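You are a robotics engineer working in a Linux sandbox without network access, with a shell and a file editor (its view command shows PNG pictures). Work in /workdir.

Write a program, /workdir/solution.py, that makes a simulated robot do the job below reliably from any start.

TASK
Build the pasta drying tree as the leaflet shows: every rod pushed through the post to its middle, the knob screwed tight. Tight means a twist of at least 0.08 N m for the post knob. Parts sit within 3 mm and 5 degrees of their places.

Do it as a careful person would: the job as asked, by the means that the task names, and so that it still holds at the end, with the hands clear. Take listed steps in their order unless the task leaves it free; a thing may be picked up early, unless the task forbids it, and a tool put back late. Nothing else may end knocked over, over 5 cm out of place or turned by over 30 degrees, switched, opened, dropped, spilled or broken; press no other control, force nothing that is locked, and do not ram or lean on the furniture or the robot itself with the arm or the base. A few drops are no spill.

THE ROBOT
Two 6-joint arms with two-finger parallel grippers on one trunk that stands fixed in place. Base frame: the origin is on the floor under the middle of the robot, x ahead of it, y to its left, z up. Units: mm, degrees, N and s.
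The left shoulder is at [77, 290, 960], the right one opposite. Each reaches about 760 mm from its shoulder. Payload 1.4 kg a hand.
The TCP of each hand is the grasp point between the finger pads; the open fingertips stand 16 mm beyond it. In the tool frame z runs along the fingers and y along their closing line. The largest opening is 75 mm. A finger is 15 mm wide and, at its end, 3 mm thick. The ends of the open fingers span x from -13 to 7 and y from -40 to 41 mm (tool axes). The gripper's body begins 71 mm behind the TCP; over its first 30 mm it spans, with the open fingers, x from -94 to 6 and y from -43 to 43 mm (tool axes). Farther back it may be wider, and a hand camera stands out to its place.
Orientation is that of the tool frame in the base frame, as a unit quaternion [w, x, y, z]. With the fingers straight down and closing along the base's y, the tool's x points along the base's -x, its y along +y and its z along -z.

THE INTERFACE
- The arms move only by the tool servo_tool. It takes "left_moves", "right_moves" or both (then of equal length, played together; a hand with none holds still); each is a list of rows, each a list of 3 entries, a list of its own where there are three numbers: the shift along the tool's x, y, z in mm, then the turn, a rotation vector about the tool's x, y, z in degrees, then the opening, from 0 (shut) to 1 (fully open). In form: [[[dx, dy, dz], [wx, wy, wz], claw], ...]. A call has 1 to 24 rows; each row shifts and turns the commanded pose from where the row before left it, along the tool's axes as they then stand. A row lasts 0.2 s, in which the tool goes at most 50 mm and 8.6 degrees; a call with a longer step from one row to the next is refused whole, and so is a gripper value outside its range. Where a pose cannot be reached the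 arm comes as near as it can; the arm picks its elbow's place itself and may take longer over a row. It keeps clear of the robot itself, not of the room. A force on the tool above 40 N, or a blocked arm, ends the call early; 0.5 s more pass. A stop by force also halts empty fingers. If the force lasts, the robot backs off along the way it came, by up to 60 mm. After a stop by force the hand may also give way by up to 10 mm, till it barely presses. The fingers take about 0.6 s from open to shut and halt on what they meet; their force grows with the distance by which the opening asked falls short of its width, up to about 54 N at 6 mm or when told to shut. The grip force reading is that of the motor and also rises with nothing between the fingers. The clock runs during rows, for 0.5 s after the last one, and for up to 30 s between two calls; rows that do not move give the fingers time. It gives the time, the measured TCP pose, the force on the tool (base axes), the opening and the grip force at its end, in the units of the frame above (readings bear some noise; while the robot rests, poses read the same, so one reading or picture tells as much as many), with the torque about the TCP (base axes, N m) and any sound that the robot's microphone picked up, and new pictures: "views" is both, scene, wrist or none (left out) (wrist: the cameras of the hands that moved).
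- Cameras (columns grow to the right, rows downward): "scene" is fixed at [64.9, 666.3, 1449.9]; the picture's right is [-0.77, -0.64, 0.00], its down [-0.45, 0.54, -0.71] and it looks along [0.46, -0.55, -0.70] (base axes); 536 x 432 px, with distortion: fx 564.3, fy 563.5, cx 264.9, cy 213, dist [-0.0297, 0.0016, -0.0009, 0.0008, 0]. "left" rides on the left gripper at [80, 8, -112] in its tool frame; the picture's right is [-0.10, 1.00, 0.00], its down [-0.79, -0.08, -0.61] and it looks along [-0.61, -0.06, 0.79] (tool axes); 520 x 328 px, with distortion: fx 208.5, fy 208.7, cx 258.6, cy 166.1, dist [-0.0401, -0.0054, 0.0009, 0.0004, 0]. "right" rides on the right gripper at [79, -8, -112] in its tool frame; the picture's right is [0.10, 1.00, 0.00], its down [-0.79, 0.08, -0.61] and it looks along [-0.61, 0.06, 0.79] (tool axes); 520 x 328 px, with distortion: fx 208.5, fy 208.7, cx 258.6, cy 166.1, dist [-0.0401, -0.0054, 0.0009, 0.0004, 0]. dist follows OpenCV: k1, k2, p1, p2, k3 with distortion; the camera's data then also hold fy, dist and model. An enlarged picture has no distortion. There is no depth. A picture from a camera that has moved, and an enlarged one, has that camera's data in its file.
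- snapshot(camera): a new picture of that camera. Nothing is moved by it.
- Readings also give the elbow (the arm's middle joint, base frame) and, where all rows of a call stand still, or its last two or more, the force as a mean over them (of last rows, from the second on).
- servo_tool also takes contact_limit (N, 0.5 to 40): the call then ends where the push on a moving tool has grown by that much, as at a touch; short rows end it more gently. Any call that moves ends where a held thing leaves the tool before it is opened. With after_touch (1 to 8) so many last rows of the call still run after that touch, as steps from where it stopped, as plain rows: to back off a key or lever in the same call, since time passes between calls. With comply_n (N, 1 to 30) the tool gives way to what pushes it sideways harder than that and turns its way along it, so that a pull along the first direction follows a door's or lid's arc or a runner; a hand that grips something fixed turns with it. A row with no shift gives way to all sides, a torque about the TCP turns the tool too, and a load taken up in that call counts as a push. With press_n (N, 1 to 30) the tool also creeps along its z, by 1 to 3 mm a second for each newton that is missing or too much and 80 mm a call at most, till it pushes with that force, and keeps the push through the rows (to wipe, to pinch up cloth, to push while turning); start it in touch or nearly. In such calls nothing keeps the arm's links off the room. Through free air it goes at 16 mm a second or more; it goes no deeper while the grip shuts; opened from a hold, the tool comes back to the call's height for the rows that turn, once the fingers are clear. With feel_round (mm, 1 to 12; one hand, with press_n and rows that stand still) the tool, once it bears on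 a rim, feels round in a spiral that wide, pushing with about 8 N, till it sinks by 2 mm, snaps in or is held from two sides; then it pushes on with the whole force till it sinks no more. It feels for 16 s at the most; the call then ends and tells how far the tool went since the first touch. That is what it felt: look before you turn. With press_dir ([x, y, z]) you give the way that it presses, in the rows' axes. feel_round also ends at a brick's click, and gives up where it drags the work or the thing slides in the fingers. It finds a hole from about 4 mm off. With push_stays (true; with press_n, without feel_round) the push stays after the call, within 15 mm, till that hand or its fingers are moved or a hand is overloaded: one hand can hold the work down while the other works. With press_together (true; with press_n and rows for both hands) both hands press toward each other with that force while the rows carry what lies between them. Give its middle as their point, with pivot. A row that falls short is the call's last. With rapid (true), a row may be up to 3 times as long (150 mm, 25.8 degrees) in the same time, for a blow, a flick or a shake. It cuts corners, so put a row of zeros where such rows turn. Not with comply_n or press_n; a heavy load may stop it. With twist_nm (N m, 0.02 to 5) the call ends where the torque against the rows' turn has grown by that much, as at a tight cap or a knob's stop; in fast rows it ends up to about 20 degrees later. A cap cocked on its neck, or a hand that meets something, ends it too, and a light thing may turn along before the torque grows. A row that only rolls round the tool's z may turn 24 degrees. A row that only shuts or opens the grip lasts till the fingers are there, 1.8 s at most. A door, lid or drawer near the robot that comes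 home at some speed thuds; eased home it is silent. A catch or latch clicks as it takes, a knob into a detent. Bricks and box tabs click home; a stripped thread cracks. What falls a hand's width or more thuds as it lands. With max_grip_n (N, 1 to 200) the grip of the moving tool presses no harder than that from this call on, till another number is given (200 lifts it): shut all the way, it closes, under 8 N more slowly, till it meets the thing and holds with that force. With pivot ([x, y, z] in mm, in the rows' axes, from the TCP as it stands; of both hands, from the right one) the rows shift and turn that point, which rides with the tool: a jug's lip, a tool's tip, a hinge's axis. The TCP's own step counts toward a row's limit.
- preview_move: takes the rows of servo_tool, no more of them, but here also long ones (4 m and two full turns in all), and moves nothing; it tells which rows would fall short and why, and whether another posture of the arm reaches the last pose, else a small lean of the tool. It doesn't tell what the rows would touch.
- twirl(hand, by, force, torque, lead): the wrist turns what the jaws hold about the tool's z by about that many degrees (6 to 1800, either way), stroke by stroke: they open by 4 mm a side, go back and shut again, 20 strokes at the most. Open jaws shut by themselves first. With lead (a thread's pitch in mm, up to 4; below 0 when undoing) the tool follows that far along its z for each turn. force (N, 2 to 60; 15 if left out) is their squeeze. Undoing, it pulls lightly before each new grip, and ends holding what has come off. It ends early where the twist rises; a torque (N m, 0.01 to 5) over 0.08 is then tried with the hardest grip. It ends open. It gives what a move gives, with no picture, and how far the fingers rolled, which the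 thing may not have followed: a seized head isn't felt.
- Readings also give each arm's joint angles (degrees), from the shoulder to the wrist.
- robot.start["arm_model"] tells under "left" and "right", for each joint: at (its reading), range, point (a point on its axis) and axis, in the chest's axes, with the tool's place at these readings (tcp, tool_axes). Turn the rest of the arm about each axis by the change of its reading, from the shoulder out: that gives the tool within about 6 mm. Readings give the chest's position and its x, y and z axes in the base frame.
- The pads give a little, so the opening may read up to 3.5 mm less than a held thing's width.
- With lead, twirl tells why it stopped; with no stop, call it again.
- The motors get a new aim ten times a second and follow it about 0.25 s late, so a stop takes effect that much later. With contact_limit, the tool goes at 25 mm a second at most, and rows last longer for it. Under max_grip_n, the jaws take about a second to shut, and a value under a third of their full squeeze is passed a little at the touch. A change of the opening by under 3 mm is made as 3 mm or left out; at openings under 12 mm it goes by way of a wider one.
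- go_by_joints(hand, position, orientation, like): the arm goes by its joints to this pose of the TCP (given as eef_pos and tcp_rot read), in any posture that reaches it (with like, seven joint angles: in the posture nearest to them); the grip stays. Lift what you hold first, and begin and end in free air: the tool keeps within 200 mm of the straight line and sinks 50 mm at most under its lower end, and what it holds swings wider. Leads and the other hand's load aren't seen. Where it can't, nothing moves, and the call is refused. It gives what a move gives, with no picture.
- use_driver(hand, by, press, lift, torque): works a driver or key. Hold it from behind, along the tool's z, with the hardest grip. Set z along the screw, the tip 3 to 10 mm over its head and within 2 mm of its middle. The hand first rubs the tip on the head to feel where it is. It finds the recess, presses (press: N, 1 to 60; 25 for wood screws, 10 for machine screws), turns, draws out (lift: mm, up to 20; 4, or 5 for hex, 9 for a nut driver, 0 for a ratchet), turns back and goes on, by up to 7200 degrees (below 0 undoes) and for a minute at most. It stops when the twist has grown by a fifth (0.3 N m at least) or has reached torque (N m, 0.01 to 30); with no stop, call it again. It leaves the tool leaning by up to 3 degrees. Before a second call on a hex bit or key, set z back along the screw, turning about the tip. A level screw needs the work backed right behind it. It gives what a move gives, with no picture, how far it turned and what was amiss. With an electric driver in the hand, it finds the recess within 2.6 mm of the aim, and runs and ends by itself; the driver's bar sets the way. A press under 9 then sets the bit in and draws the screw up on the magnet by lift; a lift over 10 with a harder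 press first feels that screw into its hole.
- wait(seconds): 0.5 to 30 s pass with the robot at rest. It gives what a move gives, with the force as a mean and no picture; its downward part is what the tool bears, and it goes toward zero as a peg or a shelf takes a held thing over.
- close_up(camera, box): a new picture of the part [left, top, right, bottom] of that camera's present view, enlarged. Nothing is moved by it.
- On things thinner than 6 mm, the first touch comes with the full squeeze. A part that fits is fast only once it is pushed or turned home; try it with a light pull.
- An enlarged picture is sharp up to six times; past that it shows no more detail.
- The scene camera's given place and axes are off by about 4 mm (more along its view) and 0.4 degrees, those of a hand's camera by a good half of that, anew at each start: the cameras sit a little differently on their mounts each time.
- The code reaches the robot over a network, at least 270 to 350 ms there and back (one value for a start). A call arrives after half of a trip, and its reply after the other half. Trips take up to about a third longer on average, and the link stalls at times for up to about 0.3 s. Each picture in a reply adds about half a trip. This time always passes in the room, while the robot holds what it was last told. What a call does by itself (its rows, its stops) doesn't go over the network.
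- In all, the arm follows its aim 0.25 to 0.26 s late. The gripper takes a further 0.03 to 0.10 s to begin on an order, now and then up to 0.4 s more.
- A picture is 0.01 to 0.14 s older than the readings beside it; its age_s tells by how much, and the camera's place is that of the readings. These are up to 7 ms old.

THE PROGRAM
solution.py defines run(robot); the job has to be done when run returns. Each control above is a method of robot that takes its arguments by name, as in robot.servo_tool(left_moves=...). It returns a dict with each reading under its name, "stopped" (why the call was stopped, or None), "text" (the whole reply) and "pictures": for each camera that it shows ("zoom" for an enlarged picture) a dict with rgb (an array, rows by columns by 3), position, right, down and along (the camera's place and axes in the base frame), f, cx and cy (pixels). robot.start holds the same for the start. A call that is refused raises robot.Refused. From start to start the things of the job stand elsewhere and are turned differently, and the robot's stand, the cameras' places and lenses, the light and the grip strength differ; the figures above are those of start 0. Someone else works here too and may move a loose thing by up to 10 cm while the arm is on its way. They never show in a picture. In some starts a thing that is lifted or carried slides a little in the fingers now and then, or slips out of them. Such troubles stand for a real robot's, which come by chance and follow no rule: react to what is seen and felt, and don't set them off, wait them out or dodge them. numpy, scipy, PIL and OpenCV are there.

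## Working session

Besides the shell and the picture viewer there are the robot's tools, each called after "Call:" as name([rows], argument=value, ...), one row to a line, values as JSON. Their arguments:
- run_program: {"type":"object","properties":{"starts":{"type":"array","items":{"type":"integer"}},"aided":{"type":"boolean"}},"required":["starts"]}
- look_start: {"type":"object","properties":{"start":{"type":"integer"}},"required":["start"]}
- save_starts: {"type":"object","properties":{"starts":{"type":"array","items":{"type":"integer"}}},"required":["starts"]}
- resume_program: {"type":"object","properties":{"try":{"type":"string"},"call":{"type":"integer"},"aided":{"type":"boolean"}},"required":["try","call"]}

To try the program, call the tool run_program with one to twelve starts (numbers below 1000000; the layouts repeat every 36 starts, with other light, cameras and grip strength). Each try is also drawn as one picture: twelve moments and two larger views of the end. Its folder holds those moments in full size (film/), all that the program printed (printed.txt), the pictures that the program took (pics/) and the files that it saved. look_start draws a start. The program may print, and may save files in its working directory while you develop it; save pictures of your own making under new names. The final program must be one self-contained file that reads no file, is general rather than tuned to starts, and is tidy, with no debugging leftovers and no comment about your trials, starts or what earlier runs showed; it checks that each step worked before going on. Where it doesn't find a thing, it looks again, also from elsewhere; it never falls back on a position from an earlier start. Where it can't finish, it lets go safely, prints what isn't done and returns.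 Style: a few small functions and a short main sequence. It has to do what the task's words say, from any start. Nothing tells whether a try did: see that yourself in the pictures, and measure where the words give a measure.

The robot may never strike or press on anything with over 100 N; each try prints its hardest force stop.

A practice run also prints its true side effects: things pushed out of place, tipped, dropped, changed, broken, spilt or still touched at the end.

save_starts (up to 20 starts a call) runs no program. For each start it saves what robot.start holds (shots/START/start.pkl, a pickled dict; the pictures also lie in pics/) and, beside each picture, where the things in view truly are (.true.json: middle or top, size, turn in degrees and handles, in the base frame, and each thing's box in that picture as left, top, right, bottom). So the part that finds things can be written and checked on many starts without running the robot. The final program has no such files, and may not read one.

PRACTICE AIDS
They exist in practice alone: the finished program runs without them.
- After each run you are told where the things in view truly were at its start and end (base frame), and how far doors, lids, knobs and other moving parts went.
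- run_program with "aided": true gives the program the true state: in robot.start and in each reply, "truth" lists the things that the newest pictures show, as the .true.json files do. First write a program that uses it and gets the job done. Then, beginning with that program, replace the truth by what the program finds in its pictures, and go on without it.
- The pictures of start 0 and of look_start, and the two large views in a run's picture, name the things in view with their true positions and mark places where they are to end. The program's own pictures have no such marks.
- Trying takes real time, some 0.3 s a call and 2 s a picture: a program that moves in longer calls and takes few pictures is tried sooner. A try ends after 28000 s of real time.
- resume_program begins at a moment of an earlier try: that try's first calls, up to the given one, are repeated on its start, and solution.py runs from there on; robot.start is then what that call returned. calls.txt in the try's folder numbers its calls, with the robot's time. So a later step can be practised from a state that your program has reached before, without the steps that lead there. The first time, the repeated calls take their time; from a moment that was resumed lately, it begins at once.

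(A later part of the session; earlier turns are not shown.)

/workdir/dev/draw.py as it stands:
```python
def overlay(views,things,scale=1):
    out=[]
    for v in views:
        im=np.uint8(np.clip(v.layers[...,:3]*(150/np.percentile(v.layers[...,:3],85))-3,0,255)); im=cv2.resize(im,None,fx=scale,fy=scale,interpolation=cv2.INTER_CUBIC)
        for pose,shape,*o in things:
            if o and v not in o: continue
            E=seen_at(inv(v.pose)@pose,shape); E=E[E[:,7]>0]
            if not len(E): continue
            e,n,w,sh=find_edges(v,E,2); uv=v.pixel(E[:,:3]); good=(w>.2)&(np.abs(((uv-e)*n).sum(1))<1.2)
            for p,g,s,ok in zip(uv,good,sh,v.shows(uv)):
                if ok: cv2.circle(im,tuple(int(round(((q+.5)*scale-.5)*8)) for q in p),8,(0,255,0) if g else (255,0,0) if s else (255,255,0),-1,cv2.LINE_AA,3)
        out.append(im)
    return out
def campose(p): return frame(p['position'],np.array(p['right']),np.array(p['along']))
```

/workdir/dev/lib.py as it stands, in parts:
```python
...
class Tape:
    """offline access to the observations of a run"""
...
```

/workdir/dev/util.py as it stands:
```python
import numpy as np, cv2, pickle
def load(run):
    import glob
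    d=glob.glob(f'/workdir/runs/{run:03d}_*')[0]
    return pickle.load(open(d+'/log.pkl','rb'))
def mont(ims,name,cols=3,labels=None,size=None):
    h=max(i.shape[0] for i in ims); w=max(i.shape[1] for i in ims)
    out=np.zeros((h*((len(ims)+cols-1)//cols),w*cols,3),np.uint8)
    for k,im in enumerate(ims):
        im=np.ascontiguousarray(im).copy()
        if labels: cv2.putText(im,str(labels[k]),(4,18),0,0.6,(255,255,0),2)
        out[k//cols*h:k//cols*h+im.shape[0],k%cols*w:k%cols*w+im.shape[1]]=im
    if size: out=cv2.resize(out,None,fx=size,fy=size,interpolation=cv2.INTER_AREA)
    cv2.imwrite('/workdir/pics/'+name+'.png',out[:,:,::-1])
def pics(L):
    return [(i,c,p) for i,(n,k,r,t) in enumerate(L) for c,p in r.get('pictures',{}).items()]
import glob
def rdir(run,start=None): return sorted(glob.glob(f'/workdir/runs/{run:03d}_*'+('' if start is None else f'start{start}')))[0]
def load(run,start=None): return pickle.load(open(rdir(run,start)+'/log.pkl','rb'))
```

View /workdir/runs/049_start121/o0932_obs.jpg

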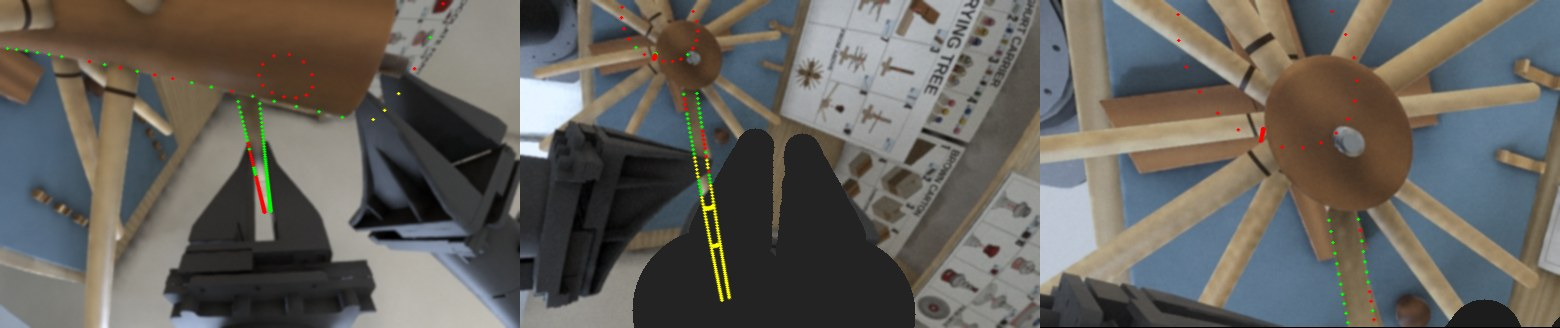

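```bash
cd /workdir; cat > /tmp/a.py <<'E'
exec(open('/workdir/dev/lib.py').read())
t=Tape(49,121)
for k in range(920,953):
    name,args,r=t.calls[k]
    tr=r.get('truth') or []
    s=' '.join('%s%s t%s y%s'%(x['name'][:10],np.round(x['centre']).astype(int).tolist(),x.get('tilt'),x.get('turn')) for x in tr if 'post' in x['name'] and 'knob' not in x['name'] or 'foot' in x['name'])
    print(k,name,[a for a in args if 'moves' in a or a in('camera','hand')], args.get('camera',''), 'L',np.round(r.get('left_eef_pos',[0])),'R',np.round(r.get('right_eef_pos',[0])),s)
print(tr[0] if tr else '')
E
python3 /tmp/a.py | cut -c1-260; cat src/m4*.py
```

```text
920 snapshot ['camera'] right L [0] R [0] lower foot[411, 7, 764] t0 yNone cross foot[411, 7, 764] t0 yNone drilled po[411, 7, 916] t0 yNone
921 close_up ['camera'] right L [0] R [0] lower foot[411, 7, 764] t0 yNone cross foot[411, 7, 764] t0 yNone drilled po[411, 7, 916] t0 yNone
922 servo_tool ['left_moves']  L [ 406.  -79. 1048.] R [ 468.  -38. 1104.] lower foot[411, 7, 764] t0 yNone cross foot[411, 7, 764] t0 yNone drilled po[411, 7, 916] t0 yNone
923 servo_tool ['left_moves']  L [ 404.  -78. 1048.] R [ 468.  -38. 1104.] lower foot[411, 7, 764] t0 yNone cross foot[411, 7, 764] t0 yNone drilled po[411, 7, 916] t0 yNone
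924 servo_tool ['left_moves']  L [ 404.  -81. 1047.] R [ 468.  -38. 1104.] lower foot[411, 7, 764] t0 yNone cross foot[411, 7, 764] t0 yNone drilled po[411, 7, 916] t0 yNone
925 snapshot ['camera'] left L [0] R [0] lower foot[411, 7, 764] t0 yNone cross foot[411, 7, 764] t0 yNone drilled po[411, 7, 916] t0 yNone
926 snapshot ['camera'] right L [0] R [0] lower foot[411, 7, 764] t0 yNone cross foot[411, 7, 764] t0 yNone drilled po[411, 7, 916] t0 yNone
927 close_up ['camera'] right L [0] R [0] lower foot[411, 7, 764] t0 yNone cross foot[411, 7, 764] t0 yNone drilled po[411, 7, 916] t0 yNone
928 servo_tool ['left_moves']  L [ 420.  -82. 1045.] R [ 468.  -37. 1104.] lower foot[411, 7, 764] t0 yNone cross foot[411, 7, 764] t0 yNone drilled po[411, 7, 916] t0 yNone
929 servo_tool ['left_moves']  L [ 419.  -78. 1045.] R [ 468.  -37. 1104.] lower foot[411, 7, 764] t0 yNone cross foot[411, 7, 764] t0 yNone drilled po[411, 7, 916] t0 yNone
930 snapshot ['camera'] left L [0] R [0] lower foot[411, 7, 764] t0 yNone cross foot[411, 7, 764] t0 yNone drilled po[411, 7, 916] t0 yNone
931 snapshot ['camera'] right L [0] R [0] lower foot[411, 7, 764] t0 yNone cross foot[411, 7, 764] t0 yNone drilled po[411, 7, 916] t0 yNone
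932 close_up ['camera'] right L [0] R [0] lower foot[411, 7, 764] t0 yNone cross foot[411, 7, 764] t0 yNone drilled po[411, 7, 916] t0 yNone
933 servo_tool ['left_moves']  L [ 395.  -98. 1049.] R [ 468.  -37. 1104.] lower foot[411, 7, 764] t0 yNone cross foot[411, 7, 764] t0 yNone drilled po[411, 7, 916] t0 yNone
934 snapshot ['camera'] left L [0] R [0] lower foot[411, 7, 764] t0 yNone cross foot[411, 7, 764] t0 yNone drilled po[411, 7, 916] t0 yNone
935 snapshot ['camera'] right L [0] R [0] lower foot[411, 7, 764] t0 yNone cross foot[411, 7, 764] t0 yNone drilled po[411, 7, 916] t0 yNone
936 preview_move ['right_moves']  L [0] R [0] lower foot[411, 7, 764] t0 yNone cross foot[411, 7, 764] t0 yNone drilled po[411, 7, 916] t0 yNone
937 servo_tool ['right_moves']  L [ 395.  -97. 1048.] R [ 315. -242. 1072.] lower foot[411, 7, 764] t0 yNone cross foot[411, 7, 764] t0 yNone drilled po[411, 7, 916] t0 yNone
938 preview_move ['right_moves']  L [0] R [0] lower foot[411, 7, 764] t0 yNone cross foot[411, 7, 764] t0 yNone drilled po[411, 7, 916] t0 yNone
939 servo_tool ['right_moves']  L [ 395.  -97. 1048.] R [ 251. -310. 1018.] lower foot[411, 7, 764] t0 yNone cross foot[411, 7, 764] t0 yNone drilled po[411, 7, 916] t0 yNone
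940 go_by_joints ['hand']  L [ 395.  -96. 1048.] R [ 251. -310. 1018.] lower foot[411, 7, 764] t0 yNone cross foot[411, 7, 764] t0 yNone drilled po[411, 7, 916] t0 yNone
941 preview_move ['left_moves']  L [0] R [0] lower foot[411, 7, 764] t0 yNone cross foot[411, 7, 764] t0 yNone drilled po[411, 7, 916] t0 yNone
942 servo_tool ['left_moves']  L [252. -71. 875.] R [ 251. -310. 1018.] lower foot[411, 7, 764] t0 yNone cross foot[411, 7, 764] t0 yNone drilled po[411, 7, 916] t0 yNone
943 preview_move ['left_moves']  L [0] R [0] lower foot[411, 7, 764] t0 yNone cross foot[411, 7, 764] t0 yNone drilled po[411, 7, 916] t0 yNone
944 servo_tool ['left_moves']  L [249. -40. 867.] R [ 251. -310. 1018.] lower foot[411, 7, 764] t0 yNone cross foot[411, 7, 764] t0 yNone drilled po[411, 7, 916] t0 yNone
945 go_by_joints ['hand']  L [250. -40. 867.] R [ 251. -310. 1018.] lower foot[411, 7, 764] t0 yNone cross foot[411, 7, 764] t0 yNone drilled po[411, 7, 916] t0 yNone
946 snapshot ['camera'] left L [0] R [0] lower foot[411, 7, 764] t0 yNone cross foot[411, 7, 764] t0 yNone drilled po[411, 7, 916] t0 yNone
947 preview_move ['left_moves']  L [0] R [0] lower foot[411, 7, 764] t0 yNone cross foot[411, 7, 764] t0 yNone drilled po[411, 7, 916] t0 yNone
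948 servo_tool ['left_moves']  L [427. 102. 950.] R [ 251. -310. 1017.] lower foot[495, 78, 830] t48 yNone cross foot[496, 79, 830] t49 yNone drilled po[543, 195, 919] t55 yNone
949 go_by_joints ['hand']  L [426. 101. 952.] R [ 251. -310. 1017.] lower foot[496, 78, 830] t48 yNone cross foot[496, 79, 830] t49 yNone drilled po[543, 195, 920] t55 yNone
950 preview_move ['left_moves']  L [0] R [0] lower foot[496, 78, 830] t49 yNone cross foot[496, 79, 830] t49 yNone drilled po[543, 195, 920] t55 yNone
951 servo_tool ['left_moves']  L [432. 118. 957.] R [ 251. -310. 1017.] lower foot[502, 75, 839] t61 yNone cross foot[502, 75, 839] t61 yNone drilled po[533, 215, 897] t68 yNone
952 go_by_joints ['hand']  L [432. 122. 966.] R [ 251. -310. 1017.] lower foot[502, 77, 841] t62 yNone cross foot[502, 77, 840] t62 yNone drilled po[532, 217, 898] t68 yNone
{'name': 'lower foot', 'centre': [502.0, 77.0, 841.0], 'size': [220.0, 44.0, 24.0], 'yaw': -168.0, 'tilt': 62, 'foot_top_z': [753.0, 928.0]}


# ---------------------------------------------------------------- the work place

FOOT = dict(
    balls=np.vstack([chain([-100, y, 0], [100, y, 0], 14) for y in (-10, 10)]),
    weight=1.5, width=44, opening=62, grip=200, resting=shift(0, 0, 12), plan=(1, 18),
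    grasps=[shift(45, 0, 9) @ turn(Z, flip) @ turn(Y, 180 - lean) for flip, lean in grid((0, 180), (0, 15, 30, -15))])
FEET = dict(FOOT, balls=np.vstack([FOOT["balls"], carried(turn(Z, 90), FOOT["balls"])]), grasps=[])
POST = dict(
    balls=np.vstack([grid([0], [0], np.arange(12, POST_TOP, 12), [POST_R + 1]), grid((-4, 4), [0], (-14, -4), [14])]),
    weight=2.1, width=36, opening=50, grip=200, resting=frame([-134, 0, 18], Z, X), plan=(1, 20),
    grasps=[turn(Z, round_) @ hand_pose([0, 0, height], 180, lean) @ shift(0, 0, -8)
            for height, lean, step in ((68, 17, 4), (68, 23, 4), (68, -30, 10), (130, 0, 10), (130, 35, 10),
                                       (130, -35, 10), (200, 0, 10), (200, 35, 10))
            for round_ in range(-90, 90, step)])
ROD = dict(
    balls=chain([0, 0, -136], [0, 0, 136], 6),
    weight=.15, width=10, opening=28, grip=20, resting=frame([0, 0, 6], -Z, X), plan=(2, 10),
    grasps=[shift(0, 0, along) @ turn(Y, 90 + lean) @ turn(Z, 180) @ shift(0, 0, -7)
            for along, lean in grid((80, 40, 115, 0, -60, -115), (-15, 0, 15, 30, -35))])
BALL = dict(
    balls=np.array([[0, 0, 8, 14], [0, 0, 24, 18.]]),
    weight=.15, width=34, opening=54, grip=15, resting=np.eye(4), plan=(1, 22),
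    grasps=[hand_pose([0, 0, 24], 0, pitch) for pitch in (42, 65, 90, 120, 135, 12, -12, 168, 192)])
TOPPLED = shift(0, 0, 17) @ turn(Y, 78) @ shift(0, 0, -20)      # the knob, when it lies on its side


class Part:
    """A part of the kit: its outline, the balls that fill it, and where it was last seen."""

    def __init__(self, name, shape, balls, weight, width, opening, grip, resting, plan, grasps):
        self.name, self.shape, self.balls, self.weight = name, shape, balls, weight
        self.width, self.opening, self.grip = width, opening, grip
        self.resting = resting                  # its pose when it lies on the board
        self.plan = plan                        # its colour class and its height when it lies
        self.grasps = grasps                    # the tool's poses in its frame
        self.lies, self.on = None, None         # its pose on what bears it: a hand, another part or nothing
        self.askew = False                      # whether its height and tilt are open to doubt
        self.strayed = False                    # whether it had to be searched for
        self.misses = 0                         # how many times running it was not seen where it should be
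        self.pushed = False                     # whether a hand may be tipping it
        self.taken = None                       # how it lay in the hand when it was picked up
        self.last_hold = None                   # for a rod in the post: the arm that put it there, and its grasp

    @property
    def known(self):
        return self.lies is not None and (not isinstance(self.on, Part) or self.on.known)

    @property
    def pose(self):
        return frame_of(self.on) @ self.lies

    def put(self, pose, on=None):
        self.askew &= on is None
        if isinstance(self.on, Arm):
            self.on.holds = None
        if isinstance(on, Arm):
            on.holds = self
        self.lies, self.on = None if pose is None else inv(frame_of(on)) @ pose, on


@contextlib.contextmanager
def supposing(part, pose):
    """Lets a part count as lying there, or nowhere, for the sake of a plan."""
    lies, on = part.lies, part.on
    part.lies, part.on = pose, None
    try:
        yield
    finally:
        part.lies, part.on = lies, on


def frame_of(thing):
    return np.eye(4) if thing is None else thing.tool if isinstance(thing, Arm) else thing.pose


NOTHING = np.zeros((0, 4))
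TRAVEL = np.array([1, 1, 1, .6, .6, .5])        # how much each joint counts toward a way's length


def gap(a, b):
    return (cdist(a[:, :3], b[:, :3]) - a[:, 3:] - b[:, 3]).min(initial=999)


class Cell:
    """The robot, the board and the parts."""

    def __init__(self, robot):
        self.troubles = Trouble, robot.Refused, ValueError      # the last: a fit or a pose that has no solution
        self.arms = self.left, self.right = Arm(robot, "left"), Arm(robot, "right")
        self.left.partner, self.right.partner = self.right, self.left
        self.scene = Camera(robot, "scene")
        self.lower = Part("lower foot", lambda eye: foot_shape(eye, True), **FOOT)
        self.cross = Part("cross foot", lambda eye: foot_shape(eye, False), **FOOT)
        self.feet = Part("pair of feet", feet_shape, **FEET)
        self.post = Part("post", post_shape, **POST)
        self.knob = Part("knob", knob_shape, **BALL)
        self.rods = [Part("rod", rod_shape, **ROD) for _ in RACK]
        self.parts = [self.lower, self.cross, self.post, self.knob] + self.rods
        self.board, self.site = None, None      # site: where the lower foot is to lie
        self.random = np.random.default_rng(0)

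    def things(self, *ignore):
        """The balls of all parts that are in no hand."""
        return np.vstack([NOTHING] + [carried(p.pose, p.balls) for p in self.parts
                                      if p.known and not isinstance(p.on, Arm) and p not in ignore])

    def clearance(self, arm, q, obstacles, opening=None, load=NOTHING):
        """How far the arm and its load are from everything else, for each row of joint angles."""
        balls = arm.balls(np.atleast_2d(q), opening, load)
        upper, links = len(UPPER_ARM), len(UPPER_ARM) + len(FOREARM) + len(WRIST)
        hand = balls.shape[1] - len(load)
        x, y, z = np.moveaxis(apply(inv(self.board), balls[..., :3]), -1, 0)
        r = balls[..., 3] - ELBOW_ROOM * (np.arange(balls.shape[1]) < links)
        board, leaflet = z + 6, np.maximum(210 + .3 * z - x, np.minimum(-150 - y, 300 - x))
        wall, side_table = np.maximum(y + 416, -280 - x), np.maximum(480 - y, z - 220)
        trunk = np.hypot(np.maximum(balls[..., 0] - 175, 0), np.maximum(np.abs(balls[..., 2] - 832) - 34, 0))
        room = np.min([board, wall, side_table, leaflet, trunk], 0) - r
        room[:, links:] = np.minimum(room, balls[..., 0] - r - 120)[:, links:]     # a hand stays before the shoulders
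        own = [min(gap(b[links:], b[:upper]), gap(b[hand:], b[:links])) + ELBOW_ROOM for b in balls]
        return np.min([room[:, upper:].min(1), own, [gap(b, obstacles) for b in balls]], 0)

    def route(self, arm, goal, margin=22):
        """Stations on a free way to these joint angles. Near its ends the way may be as tight as they are."""
        start, obstacles = arm.q, np.vstack([self.things(), arm.partner.bulk()])

        def room(q):
            return self.clearance(arm, q, obstacles, load=arm.load)

        def free(qs):
            need = np.minimum(margin, np.min([c + .6 * np.abs(qs - q).max(1) for q, c in tight], 0))
            return all((room(qs[k::4]) >= need[k::4]).all() for k in range(min(4, len(qs))))

        def joined(a, b):
            return free(np.linspace(a, b, int(norm((a - b) * TRAVEL) / 2) + 4))

        def nearest(ways, q):
            return min(ways, key=lambda way: norm((way[-1] - q) * TRAVEL))

        def shortened(way):
            ahead = next(k for k in range(len(way) - 1, 0, -1) if k == 1 or joined(way[0], way[k]))
            return [way[ahead]] + (shortened(way[ahead:]) if ahead < len(way) - 1 else [])

        tight = [(q, min(margin, room(q)[0] - 2)) for q in (start, goal)]
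        if joined(start, goal):
            return [goal]
        out, home = [[start]], [[goal]]         # ways that lead away from either end
        for q in reversed(arm.trail):
            if joined(out[-1][-1], q):
                out.append(out[-1] + [q])
        corners = np.array([start, goal, arm.ik(self.parking(arm))])
        for k in range(1600):
            aim = self.random.dirichlet((1, 1, min(1, .01 + k / 200))) @ corners
            aim += self.random.normal(0, min(40, 10 + k / 6) * self.random.uniform(.5, 1), 6)
            ways = (out, home)[k % 2]
            way = nearest(ways, aim)
            via = way[-1] + (aim - way[-1]) * min(1, 18 / norm((aim - way[-1]) * TRAVEL))
            if arm.slack(via) > 3 and joined(way[-1], via):
                ways.append(way + [via])
                first, second = nearest(out, via), nearest(home, via)
                if joined(first[-1], second[-1]):
                    return shortened(first + second[::-1])
        if margin > 15:
            return self.route(arm, goal, 13)
        raise Trouble(f"no free way for the {arm.name} arm")

    def travel(self, arm, pose):
        """Takes the tool to a pose round all obstacles."""
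        arm.base, arm.way_out = arm.usual_base, None
        goal = arm.ik(pose)
        if arm.slack(goal) < 0 or self.clearance(arm, goal, self.things())[0] < -4:
            raise Trouble(f"out of the {arm.name} arm's reach")
        arm.trail = [arm.q, *self.route(arm, goal)]
        arm.sweep(*arm.trail[1:])
        arm.confirm()
        arm.way_out, arm.doubt = pose, 1

    def parking(self, arm):
        y = np.clip(310 * arm.side, self.board[1, 3] - 310, self.board[1, 3] + 410)
        return hand_pose([255, y, 1015], -15 * arm.side, 76)

    def park(self, arm, partner_may_yield=True):
        try:
            if norm(untwist(inv(self.parking(arm)) @ arm.tool)) > 25:
                self.travel(arm, self.parking(arm))
        except Trouble:
            if not partner_may_yield:
                raise
            self.park(arm.partner, False)
            self.park(arm, False)

    def parked(self, arm):
        """The room that a parked arm takes, with some to spare."""
        return arm.balls(arm.ik(self.parking(arm)), FULL_OPEN) + [0, 0, 0, 20]

    def merit(self, arm, poses, obstacles, opening, load=NOTHING):
        """How comfortably the arm takes all these poses beside its parked partner; below zero where it cannot."""
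        q = list(itertools.takewhile(lambda q: arm.slack(q) > 2, map(arm.ik, poses)))
        if len(q) < len(poses):
            return -99
        obstacles = np.vstack([obstacles, self.parked(arm.partner)])
        slack, room = arm.slack(np.array(q)).min(), self.clearance(arm, q, obstacles, opening, load).min()
        return min(slack - 3, 2 * room + 4, 8 + min(slack, 25) / 2 + min(room, 12))


# ---------------------------------------------------------------- the first look round

SURVEY = [(290, 270, 1000, 0, 90, 0), (360, 170, 980, -100, 90, 40), (380, 120, 890, -40, 50, 100),
          (330, 220, 890, -60, 50, -40), (400, 100, 890, -10, 60, 0),
          (390, 40, 910, -40, 90, -70), (350, 90, 920, -80, 100, -60), (270, 80, 960, 10, 50, 110)]


def find_mount(arm, views):
    """How far the camera sits from its given place, by where the open fingers show in its pictures."""
    own = [copy.copy(view) for view in views if view.arm is arm]
    for view in own:
        view.pose = arm.camera_as_read
    fit = Fit(own, lambda x: [(inv(shift(x)), fingers_shape)], [3, 3, 3], (6, 3.5, 2, 1))
    return fit.x if fit.share > .7 else np.zeros(3)


def calibrate(cell, sightings, mounts):
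    """Fits each arm's joint offsets, base and camera mount, and the board's place, to sightings of the board."""
    expected = np.ravel([np.r_[np.zeros(9), mount, np.zeros(3)] for mount in mounts])
    spread = np.array([.7, .7, .7, 3, 3, 3, 15, 15, 4, .5, .5, 1, .3, .3, .3] * 2)
    usual = [arm.ik(hand_pose([380, 250 * arm.side, 800], 0, 90)) for arm in cell.arms]
    terms = []
    for view, fit in sightings:
        seen = inv(view.pose) @ fit.poses[0]
        wobble = np.array([untwist(inv(seen) @ twist(d) @ seen) for d in np.diag([.7, .7, .7, .15, .15, .15])])
        terms.append((view, inv(seen), np.linalg.cholesky(inv(2 * inv(fit.information) + wobble.T @ wobble))))

    def misfit(x):
        astray = []
        for arm, own, q in zip(cell.arms, x[:30].reshape(2, 15), usual):
            arm.offset, arm.camera = own[:6], twist(own[9:]) @ arm.camera_as_read
            arm.base = arm.usual_base = shift(own[6:9]) @ arm.base_as_read
            astray += list((arm.fk(q + arm.offset) - arm.fk(q))[:3, 3] + own[6:9])
        cell.board = shift(x[30], x[31], BOARD_Z) @ turn(Z, x[32])
        errors = np.array([untwist(unseen @ inv(view.arm.camera_at(view.q_read)) @ cell.board) @ weight
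                           for view, unseen, weight in terms])
        errors /= (1 + (errors ** 2).sum(1, keepdims=True) / 30) ** .35
        return np.r_[errors.ravel(), (x[:30] - expected) / spread, np.array(astray) / 3]

    misfit(least_squares(misfit, np.r_[expected, cell.board[:2, 3], 0], x_scale="jac", max_nfev=30).x)


def calibrate_on(cell, views):
    """Calibrates in rounds, for each makes the board easier to find; then poses the views by the board."""
    def sighted(view, reaches):
        fit = fit_board(view, cell.board, reaches) if reaches else None
        return fit if fit and fit.share > .5 else sight_board(view, cell.board)

    mounts = [find_mount(arm, views) for arm in cell.arms]
    for needed, reaches in ((1, None), (2, (16, 9, 4.5, 2)), (3, (9, 4.5, 2)), (4, (4.5, 2, 2))):
        sightings = [(view, fit) for view in views if (fit := sighted(view, reaches))]
        log('sightings', [(v.arm.name[0], round(float(f.share), 2)) for v, f in sightings]) #dev
        if min(sum(view.arm is arm for view, _ in sightings) for arm in cell.arms) < needed:
            raise Lost("the board was not found")
        seen = {view: inv(fit.poses[0]) @ view.pose for view, fit in sightings}
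        calibrate(cell, sightings, mounts)
        for view in views:
            view.pose = view.arm.camera_at(view.q_read)
    for view, pose in seen.items():
        view.pose = cell.board @ pose


def look_round(cell, stops):
    """Pictures of the board from several sides, by both hands."""
    for arm, (x, y, z, azimuth, pitch, roll) in itertools.product(cell.arms, stops):
        pose = hand_pose([x, y * arm.side, z], azimuth * arm.side, pitch, roll * arm.side)
        with contextlib.suppress(Trouble):
            if not cell.rods[0].known or cell.merit(arm, [pose], cell.things(), FULL_OPEN) > 18:
                cell.park(arm.partner)
                cell.travel(arm, pose)
                yield arm.look()


def scene_views(cell):
    """Enlarged pictures by the fixed camera that cover the board."""
    tiles = [grid((-170, 170), (y - 160, y + 160), [0]) for y in (-270, 0, 270)]
    return [cell.scene.view(cell.scene.first.pose, apply(cell.board, tile)) for tile in tiles]


def overviews(cell):
    """Ever new sets of pictures of the table."""
    with contextlib.suppress(Trouble):
        for arm in cell.arms:
            cell.park(arm)
    yield scene_views(cell)
    for stops in (SURVEY, np.add(SURVEY, [-30, 70, 50, 0, 0, 0])):
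        for k, view in enumerate(look_round(cell, stops)):
            yield from ([view], scene_views(cell)) if k % 3 == 1 else [[view]]


SURE, CERTAIN = .56, .66    # how well close pictures, and how well others, must bear out a pose


def fit_part(part, views, guess, spread, reaches):
    return Fit(views, lambda x: [(guess @ twist(x), part.shape)], spread, reaches)


def attitudes(cell, part):
    """The ways in which a part may lie at a place where it shows from above."""
    if part is cell.post:
        return [turn(Z, end) @ part.resting @ turn(Z, spin) for end, spin in grid((0, 180), (0, 45, 90, 135))]
    if part is cell.knob:
        return [part.resting] + [turn(Z, a) @ TOPPLED for a in range(0, 360, 45)]
    if part in cell.rods:
        return [part.resting] + [shift(0, 0, 12) @ turn(Y, tilt) @ part.resting for tilt in (0, 6, -6)]
    leaning = [shift(0, 0, 14) @ part.resting @ turn(Y, tilt) for tilt in (8, -8)]
    on_edge = [shift(0, 0, 10) @ part.resting @ turn(X, tilt) for tilt in (90, -90)]
    return [part.resting @ turn(X, tilt) for tilt in (0, 22, -22)] + leaning + on_edge


def likely_places(cell, views, part, floor):
    """Places on that level where the pictures agree on a part's colour, and a map of that agreement."""
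    colour, height = part.plan
    plans = np.array([plan_view(view, floor + height) for view in views])
    x, y, _ = apply(inv(cell.board), MAP).T
    within = (x > -290) & (x < np.where(y < -150, 290, 205)) & (np.abs(y) < 470)
    plan = np.float32(plans[..., colour].sum(0) / (plans.sum((0, 3)) + .25)) ** 2
    if part in cell.rods:       # the table is as pale as a rod, but wider
        plan = cv2.morphologyEx(plan, cv2.MORPH_TOPHAT, np.ones((7, 7)))
        within = (np.abs(x) < 165) & (np.abs(y) < 395)
    plan *= within.reshape(plan.shape)
    balls = carried(part.resting, part.balls)

    def template(x, y):
        outside = (cdist(np.column_stack([x, y]), balls[:, :2]) - balls[:, 3]).min(1)
        return ((outside < -1) - .6 * ((outside > 2) & (outside < 11)))[:, None]

    extent = CELL * int(np.abs(balls[:, :2]).max() / CELL + 9)
    places = best_matches(plan[..., None], template, extent, [0] if part is cell.knob else np.arange(-90, 90, 4), 3)
    return [shift(floor * Z) @ place for place in places], plan.ravel()


def candidates(cell, views, part):
    """Poses in which a part may be lying on the table, each after how well the pictures bear it out."""
    def judged(place, attitude):
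        guess = place @ attitude
        filled = plan[cdist(apply(guess, part.balls[:, :3])[:, :2], MAP[:, :2]).argmin(1)].mean()
        if filled < .2 or gap(carried(guess, part.balls), known) < -12:
            return 0, guess
        pose = Fit(views, lambda x: [(place @ twist(x) @ attitude, part.shape)], [8, 8, 3, 0, 0, 4], (9, 6, 4)).poses[0]
        pose = fit_part(part, views, pose, [4] * 6, (6, 4, 2)).poses[0]
        fits = [fit_part(part, [view], pose, [3, 3, 3, .5, .5, .5], (5, 3, 2)) for view in views]
        shown = [fit.shows.sum() for fit in fits]
        return sum(fit.count for fit in fits) / (sum(shown) + max(*shown, 50) / 2) * ramp(filled, .1, .4), pose

    known, found = cell.things(part, cell.feet.on if part is cell.feet else None), []
    high, thin = known[:, 2] > BOARD_Z + 50, known[:, 3] < 8
    painted = known if part in cell.rods else known[~high & ~thin] if part is cell.feet else known[high | ~thin]
    views = [view.without(painted + [0, 0, 0, 2]) for view in views]
    for floor in (BOARD_Z, TABLE_Z, BOARD_Z + 16):
        places, plan = likely_places(cell, views, part, floor)
        for attitude in attitudes(cell, part):
            if all(worth < CERTAIN for worth, _ in found):
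                found += [judged(place, attitude) for place in places]
    log('    candidates', part.name, len(views), [(int(100 * w), *p[:2, 3].astype(int).tolist()) for w, p in sorted(found, key=lambda o: -o[0])[:4] if w]) #dev
    return found


def likeliest(options):
    return max(options, key=lambda option: option[0], default=(0, None, None))


def note_found(cell, views, part, pose):
    """Notes where a part lies; flat on the board or on the table, if it nearly does."""
    if part in cell.rods:
        fits = [fit_part(part, views, backed(pose, d), [3, 3, 8, 2, 2, 1], (6, 4, 2)) for d in range(-136, 137, 8)]
        pose = max(fits, key=lambda fit: fit.score).poses[0]
    on_board = (np.abs(apply(inv(cell.board) @ pose, part.balls[:, :3])[:, :2]) < (170, 400)).all(1).any()
    flat = frame([*pose[:2, 3], (BOARD_Z if on_board else TABLE_Z) + part.resting[2, 3]], pose[:3, 0],
                 Z if part.resting[2, 2] > .5 else level(pose[:3, 2]))
    part.askew, part.strayed = np.abs(untwist(inv(flat) @ pose)).max() > 5, True
    part.put(pose if part.askew else flat)
    log('found', part.name, untwist(pose), part.askew, truth(part)) #dev


def look_closely(cell, part, pose):
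    """Pictures from three sides of a place where a part seems to lie, by the nearer hand if it can."""
    views, place = [], apply(pose, part.balls[:, :3].mean(0))
    cover = carried(cell.board, grid(range(-200, 201, 40), range(-440, 441, 40), [0], [50]))    # for what is missing
    cover = np.vstack([cover, [*place, 90]])
    with supposing(part, pose):
        for eye in sorted(cell.arms, key=lambda arm: -arm.side * place[1]):
            for way in ((-1, 0, 1), (0, eye.side, 1), (0, -.3 * eye.side, 1))[:3 * (len(views) < 2)]:
                with contextlib.suppress(Trouble):
                    cell.park(eye.partner)
                    watch(cell, eye.partner, [], 0, place, [way], cover)
                    views.append(eye.look())
    return views


def find(cell, parts, views):
    """Finds lying parts in these views or in new ones; looks closely at whatever may be one of them."""
    parts, more, tried = list(parts), overviews(cell), []
    while parts:
        worth, pose, part = likeliest(
            (worth, pose, part) for part in parts for worth, pose in candidates(cell, views, part)
            if sum(gap(carried(pose, part.balls), ball) < 0 for ball in tried) < 2)
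        seen = views
        if worth > .2 and (worth < CERTAIN or len(views) < 8):
            log('look closely', part.name, untwist(pose), round(worth, 2)) #dev
            tried.append(np.array([[*apply(pose, part.balls[:, :3].mean(0)), 15]]))
            seen = look_closely(cell, part, pose)
            worth, pose = likeliest(candidates(cell, seen, part)) if seen else (0, pose)
        if worth > SURE:
            note_found(cell, seen, part, pose)
            parts.remove(part)
        elif (views := next(more, None)) is None:
            raise Lost(f"the {parts[0].name} was not found")


def survey(cell):
    """Finds the board and all parts, and calibrates both arms on the way."""
    first = [sight_board(camera.first) for camera in (cell.scene, cell.left.lens, cell.right.lens)]
    places = [fit.poses[0][:2, 3] for fit in first if fit]
    cell.board = shift(*(np.median(places, 0) if places else (400, 0)), BOARD_Z)
    views = list(look_round(cell, SURVEY))
    cell.park(cell.right)
    calibrate_on(cell, views)
    if first[0]:
        cell.scene.first.pose = cell.board @ inv(first[0].poses[0]) @ cell.scene.first.pose
    cell.post.put(cell.board @ CRADLE)
    for rod, place in zip(cell.rods, RACK):
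        rod.put(cell.board @ place)
    find(cell, [cell.lower, cell.cross, cell.knob], views)
```

```bash
cd /workdir; cat src/m5*.py; grep -n "^\[93[0-9]\]\|^\[94[0-9]\]" runs/049_start121/log.txt | cut -c1-260
```

```text
# ---------------------------------------------------------------- keeping track of parts

ARM_DOUBT = np.array([2.5, 2.5, 2.5, .5, .5, .5])


def freedom(thing):
    """The frame in which an arm or a part may be off, by how much as a rule, and by how much after a mishap."""
    if isinstance(thing, Arm):
        return thing.tool, thing.doubt * ARM_DOUBT, thing.doubt * ARM_DOUBT * 1.5
    if isinstance(thing.on, Arm):
        return np.eye(4), (1.5, .6, 1.5, 1.2, 1.5, .8), (6, .5, 6, 3, 6, 1)
    if thing.on:
        on_axis = shift(*-thing.lies[:2, 3], 0) @ thing.lies
        return on_axis, (.3, .3, 3, 1, 1, 0), (0, 0, 12, 0, 0, 0)
    if thing.pushed:
        return shift(thing.lies[:3, 3]), (.8, .8, .5, 1.5, 1.5, 1), (4, 4, 1, 2, 2, 3)
    if thing.askew:
        return shift(thing.lies[:3, 3]), (2.5, 2.5, 2.5, 2, 2, 2), (10, 10, 5, 5, 5, 5)
    return shift(thing.lies[:3, 3]), (2.5, 2.5, 0, 0, 0, 2), (14, 14, 0, 0, 0, 6)


def displaced(thing, state, v):
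    pivot = freedom(thing)[0]
    return pivot @ twist(v) @ inv(pivot) @ state


def slides(cell, part):
    """Guesses at where a held part is if it has slid down between the fingers."""
    if not isinstance(part.on, Arm) or part in cell.rods:
        return []
    down = -part.on.tool[2, :3] * [1, 0, 1]
    return [{part: shift(distance * down) @ part.lies} for distance in (7, 14, 21)]


def unhidden(cell, part):
    """A part's outline without what the other parts hide."""
    balls = np.vstack([NOTHING] + [carried(p.pose, p.balls) for p in cell.parts if p is not part and p.known])
    balls = carried(inv(part.pose), balls[balls[:, 2] > apply(part.pose, part.balls[:, :3])[:, 2].min() - 30])
    balls = balls[cdist(balls[:, :3], part.balls[:, :3]).min(1) < 160]

    def shape(eye):
        outline = part.shape(eye)
        outline = outline[outline[:, 7] > 0]
        filled = (outline[:, 6] == DARK) & (cdist(outline[:, :3], balls[:, :3]) < balls[:, 3] + 1).any(1)
        return only(outline, ~filled & ~behind_balls(outline[:, :3], eye, balls))
    return shape


def without_fingers(view, parts):
    """The view with its hand's fingers painted over, unless they are at one of the parts."""
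    fingers = carried(view.arm.tool, finger_balls(view.arm.width) + [0, 0, 0, 5])
    return view if any(gap(fingers, carried(p.pose, p.balls)) < 12 for p in parts) else view.without(fingers)


def fit_state(views, start, guess, shapes, reaches):
    """Fits the poses of some arms and parts to the views, beginning at a guess.

    start has each one's pose on what bears it; that is kept as far as the views do not speak against it."""
    arms, pivots = [thing for thing in start if isinstance(thing, Arm)], [freedom(thing)[0] for thing in start]
    chains = [(pivot, inv(pivot) @ state) for pivot, state in zip(pivots, start.values())]
    fixed = {part.on: frame_of(part.on) for part in shapes}
    as_taken = [(arm, arm.tool, [view for view in views if view.arm is arm]) for arm in arms]

    def state(x):
        return {thing: a @ twist(v) @ b for thing, (a, b), v in zip(start, chains, x.reshape(-1, 6))}

    def model(x):
        poses = state(x)
        for part in shapes:
            poses[part] = poses.get(part.on, fixed[part.on]) @ poses[part]
        return [(tool @ inv(poses[arm]) @ poses[part], shapes[part], *own)
                for arm, tool, own in as_taken for part in shapes]

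    x = np.ravel([untwist(inv(a) @ guess.get(thing, start[thing]) @ inv(b)) for thing, (a, b) in zip(start, chains)])
    fit = Fit(views, model, np.hypot(np.ravel([freedom(thing)[1] for thing in start]), x / 2), reaches, x)
    fit.state, fit.pairs = state(fit.x), list(itertools.product(arms, shapes))
    fit.things = model(fit.x) #dev
    return fit


def weak(fit):
    """The arms and parts whose outlines lie badly on the pictures."""
    supports = [fit.support(k) for k in range(len(fit.pairs))]
    return [thing for pair, (found, shown) in zip(fit.pairs, supports) if found < .6 * shown - 2 for thing in pair]


def needed(cell, part, shown, before, after):
    """How many edge points have to bear out a part; for a loose one the more, the farther it seems to have gone."""
    if part.on or cell.feet.on is part:
        return .45 * shown - 4
    jump = sum(norm((after[thing] - before[thing])[:3, 3]) for thing in before if thing is part or thing in cell.arms)
    return shown * (.52 + .2 * ramp(jump, 10, 20))


def observe(cell, views, *parts, guesses=()):
    """Measures parts (bearers first) and the arms that took the views; guesses are other places for the parts.

    Gives the doubt that remains of each part's pose."""
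    for view in views:
        view.pose = view.arm.camera_at(view.q_read)
    views, shapes = [without_fingers(view, parts) for view in views], {part: unhidden(cell, part) for part in parts}
    start = {**{view.arm: view.arm.tool for view in views}, **{part: part.lies for part in parts}}
    wide, coarse = [view for view in views if view.zoom < 1.01], (7, 4, 2)
    guesses = [{}, *guesses, *(guess for part in parts for guess in slides(cell, part))]
    fits = [fit_state(wide, start, guess, shapes, coarse) for guess in guesses]
    best = max(fits, key=lambda fit: fit.score)
    scores = [int(f.score) for f in fits] #dev
    for _ in range(24):
        if suspects := weak(best):
            thing = suspects[cell.random.integers(len(suspects))]
            guess = {thing: displaced(thing, start[thing], cell.random.normal(0, freedom(thing)[2]))}
            fit = fit_state(wide, start, {**best.state, **guess}, shapes, coarse)
            best = fit if fit.score > best.score + 4 else best
            scores.append(int(fit.score)) #dev
    fit = fit_state(views, start, best.state, shapes, (2.5, 1.5, .8))
    noted(views, fit, start, scores) #dev
    for part in parts:
        found, shown = fit.support(*[k for k, (_, other) in enumerate(fit.pairs) if part in (other, other.on)])
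        part.misses = part.misses + 1 if found < needed(cell, part, shown, start, fit.state) or fit.count < 12 else 0
        if part.misses:
            raise Missing(part)
    for thing, pose in fit.state.items():
        if isinstance(thing, Arm):
            thing.base, thing.doubt = pose @ inv(thing.tool) @ thing.base, .03
        elif isinstance(thing.on, Part):
            thing.lies = thing.lies @ shift(0, 0, (inv(thing.lies) @ pose)[2, 3])
        else:
            thing.lies = pose
    return np.sqrt(np.diag(inv(fit.information))).reshape(-1, 6)[-len(parts):]


def viewpoints(cell, eye, marks, wanted, keep_out, margin):
    """Poses from which a hand's camera sees the marks from about one of the wanted directions, best first."""
    options, wanted, focus = [], unit(np.array(wanted, float)), marks.mean(0)
    hiding = eye.partner.bulk()
    for _ in range(3000):
        ideal = wanted[cell.random.integers(len(wanted))]
        way, far = unit(ideal + cell.random.normal(0, cell.random.uniform(.1, .7), 3)), cell.random.uniform(125, 320)
        camera = (frame(focus + far * way, cell.random.normal(size=3), -way)
                  @ turn(Y, cell.random.uniform(-28, 28)) @ turn(X, -20))
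        q = eye.ik(camera @ inv(eye.camera))
        if eye.slack(q) > 4:
            hidden = behind_balls(marks, camera[:3, 3], hiding).mean()
            options.append((6 * norm(way - ideal) + 6 * hidden + far / 50 + norm((q - eye.q) * TRAVEL) / 150, q))
    obstacles = np.vstack([cell.things(), hiding, keep_out])
    for _, q in sorted(options, key=lambda option: option[0]):
        if cell.clearance(eye, q, obstacles)[0] > margin:
            yield eye.fk(q)


def watch(cell, arm, tools, opening, place, wanted, keep_out):
    """Takes the other hand's camera to where it sees a place while this hand goes through these poses."""
    eye, q = arm.partner, [arm.ik(backed(tool, d)) for tool in tools for d in (0, CLEAR)]
    keep_out = np.vstack([keep_out] + [arm.balls(q, opening) for q in q if np.isfinite(q).all()])
    for margin in (22, 22, 18, 18, 14, 14):
        for pose in itertools.islice(viewpoints(cell, eye, round_about(place, 12), wanted, keep_out, margin), 4):
            with contextlib.suppress(Trouble):
                return cell.travel(eye, pose)
    raise Trouble(f"the {eye.name} hand finds no place to look from")


def round_about(point, size):
    return point + size * np.vstack([np.eye(3), -np.eye(3)])
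592:[932]   obs left [-0.3 -0.5  0.3 -0.1 -0.   0. ] right [ 0.  0.  0. -0.  0.  0.] post [-16.   12.2   0.   -0.    0.   -0. ] rod [ 0.1 -0.   0.1 -0.  -0.1 -0. ] 10/29 84/138 1/123 42/57 [107, 98, 61, 57, 99, 62, 55, 97, 107, 98, 96, 99, 106, 66, 127, 51]
593:[932] TROUBLE the post is not where it was fit_rod:2081 thread_rod:1981 line_up:1734 see:1717 observe:2459 observe:1352
594:[935]     candidates pair of feet 2 [(37, 415, 10), (36, 415, 11), (36, 415, 11), (35, 419, 18)]
595:[935] look closely pair of feet [415.6  10.8 764.7  -4.   -1.2  23.6] 0.37
596:[948]    said ['the left wrist leant on something, up to 18 N', 'stopped in row 24 (left hand): the held thing left the tool; the commanded pose is now the measured one']
```

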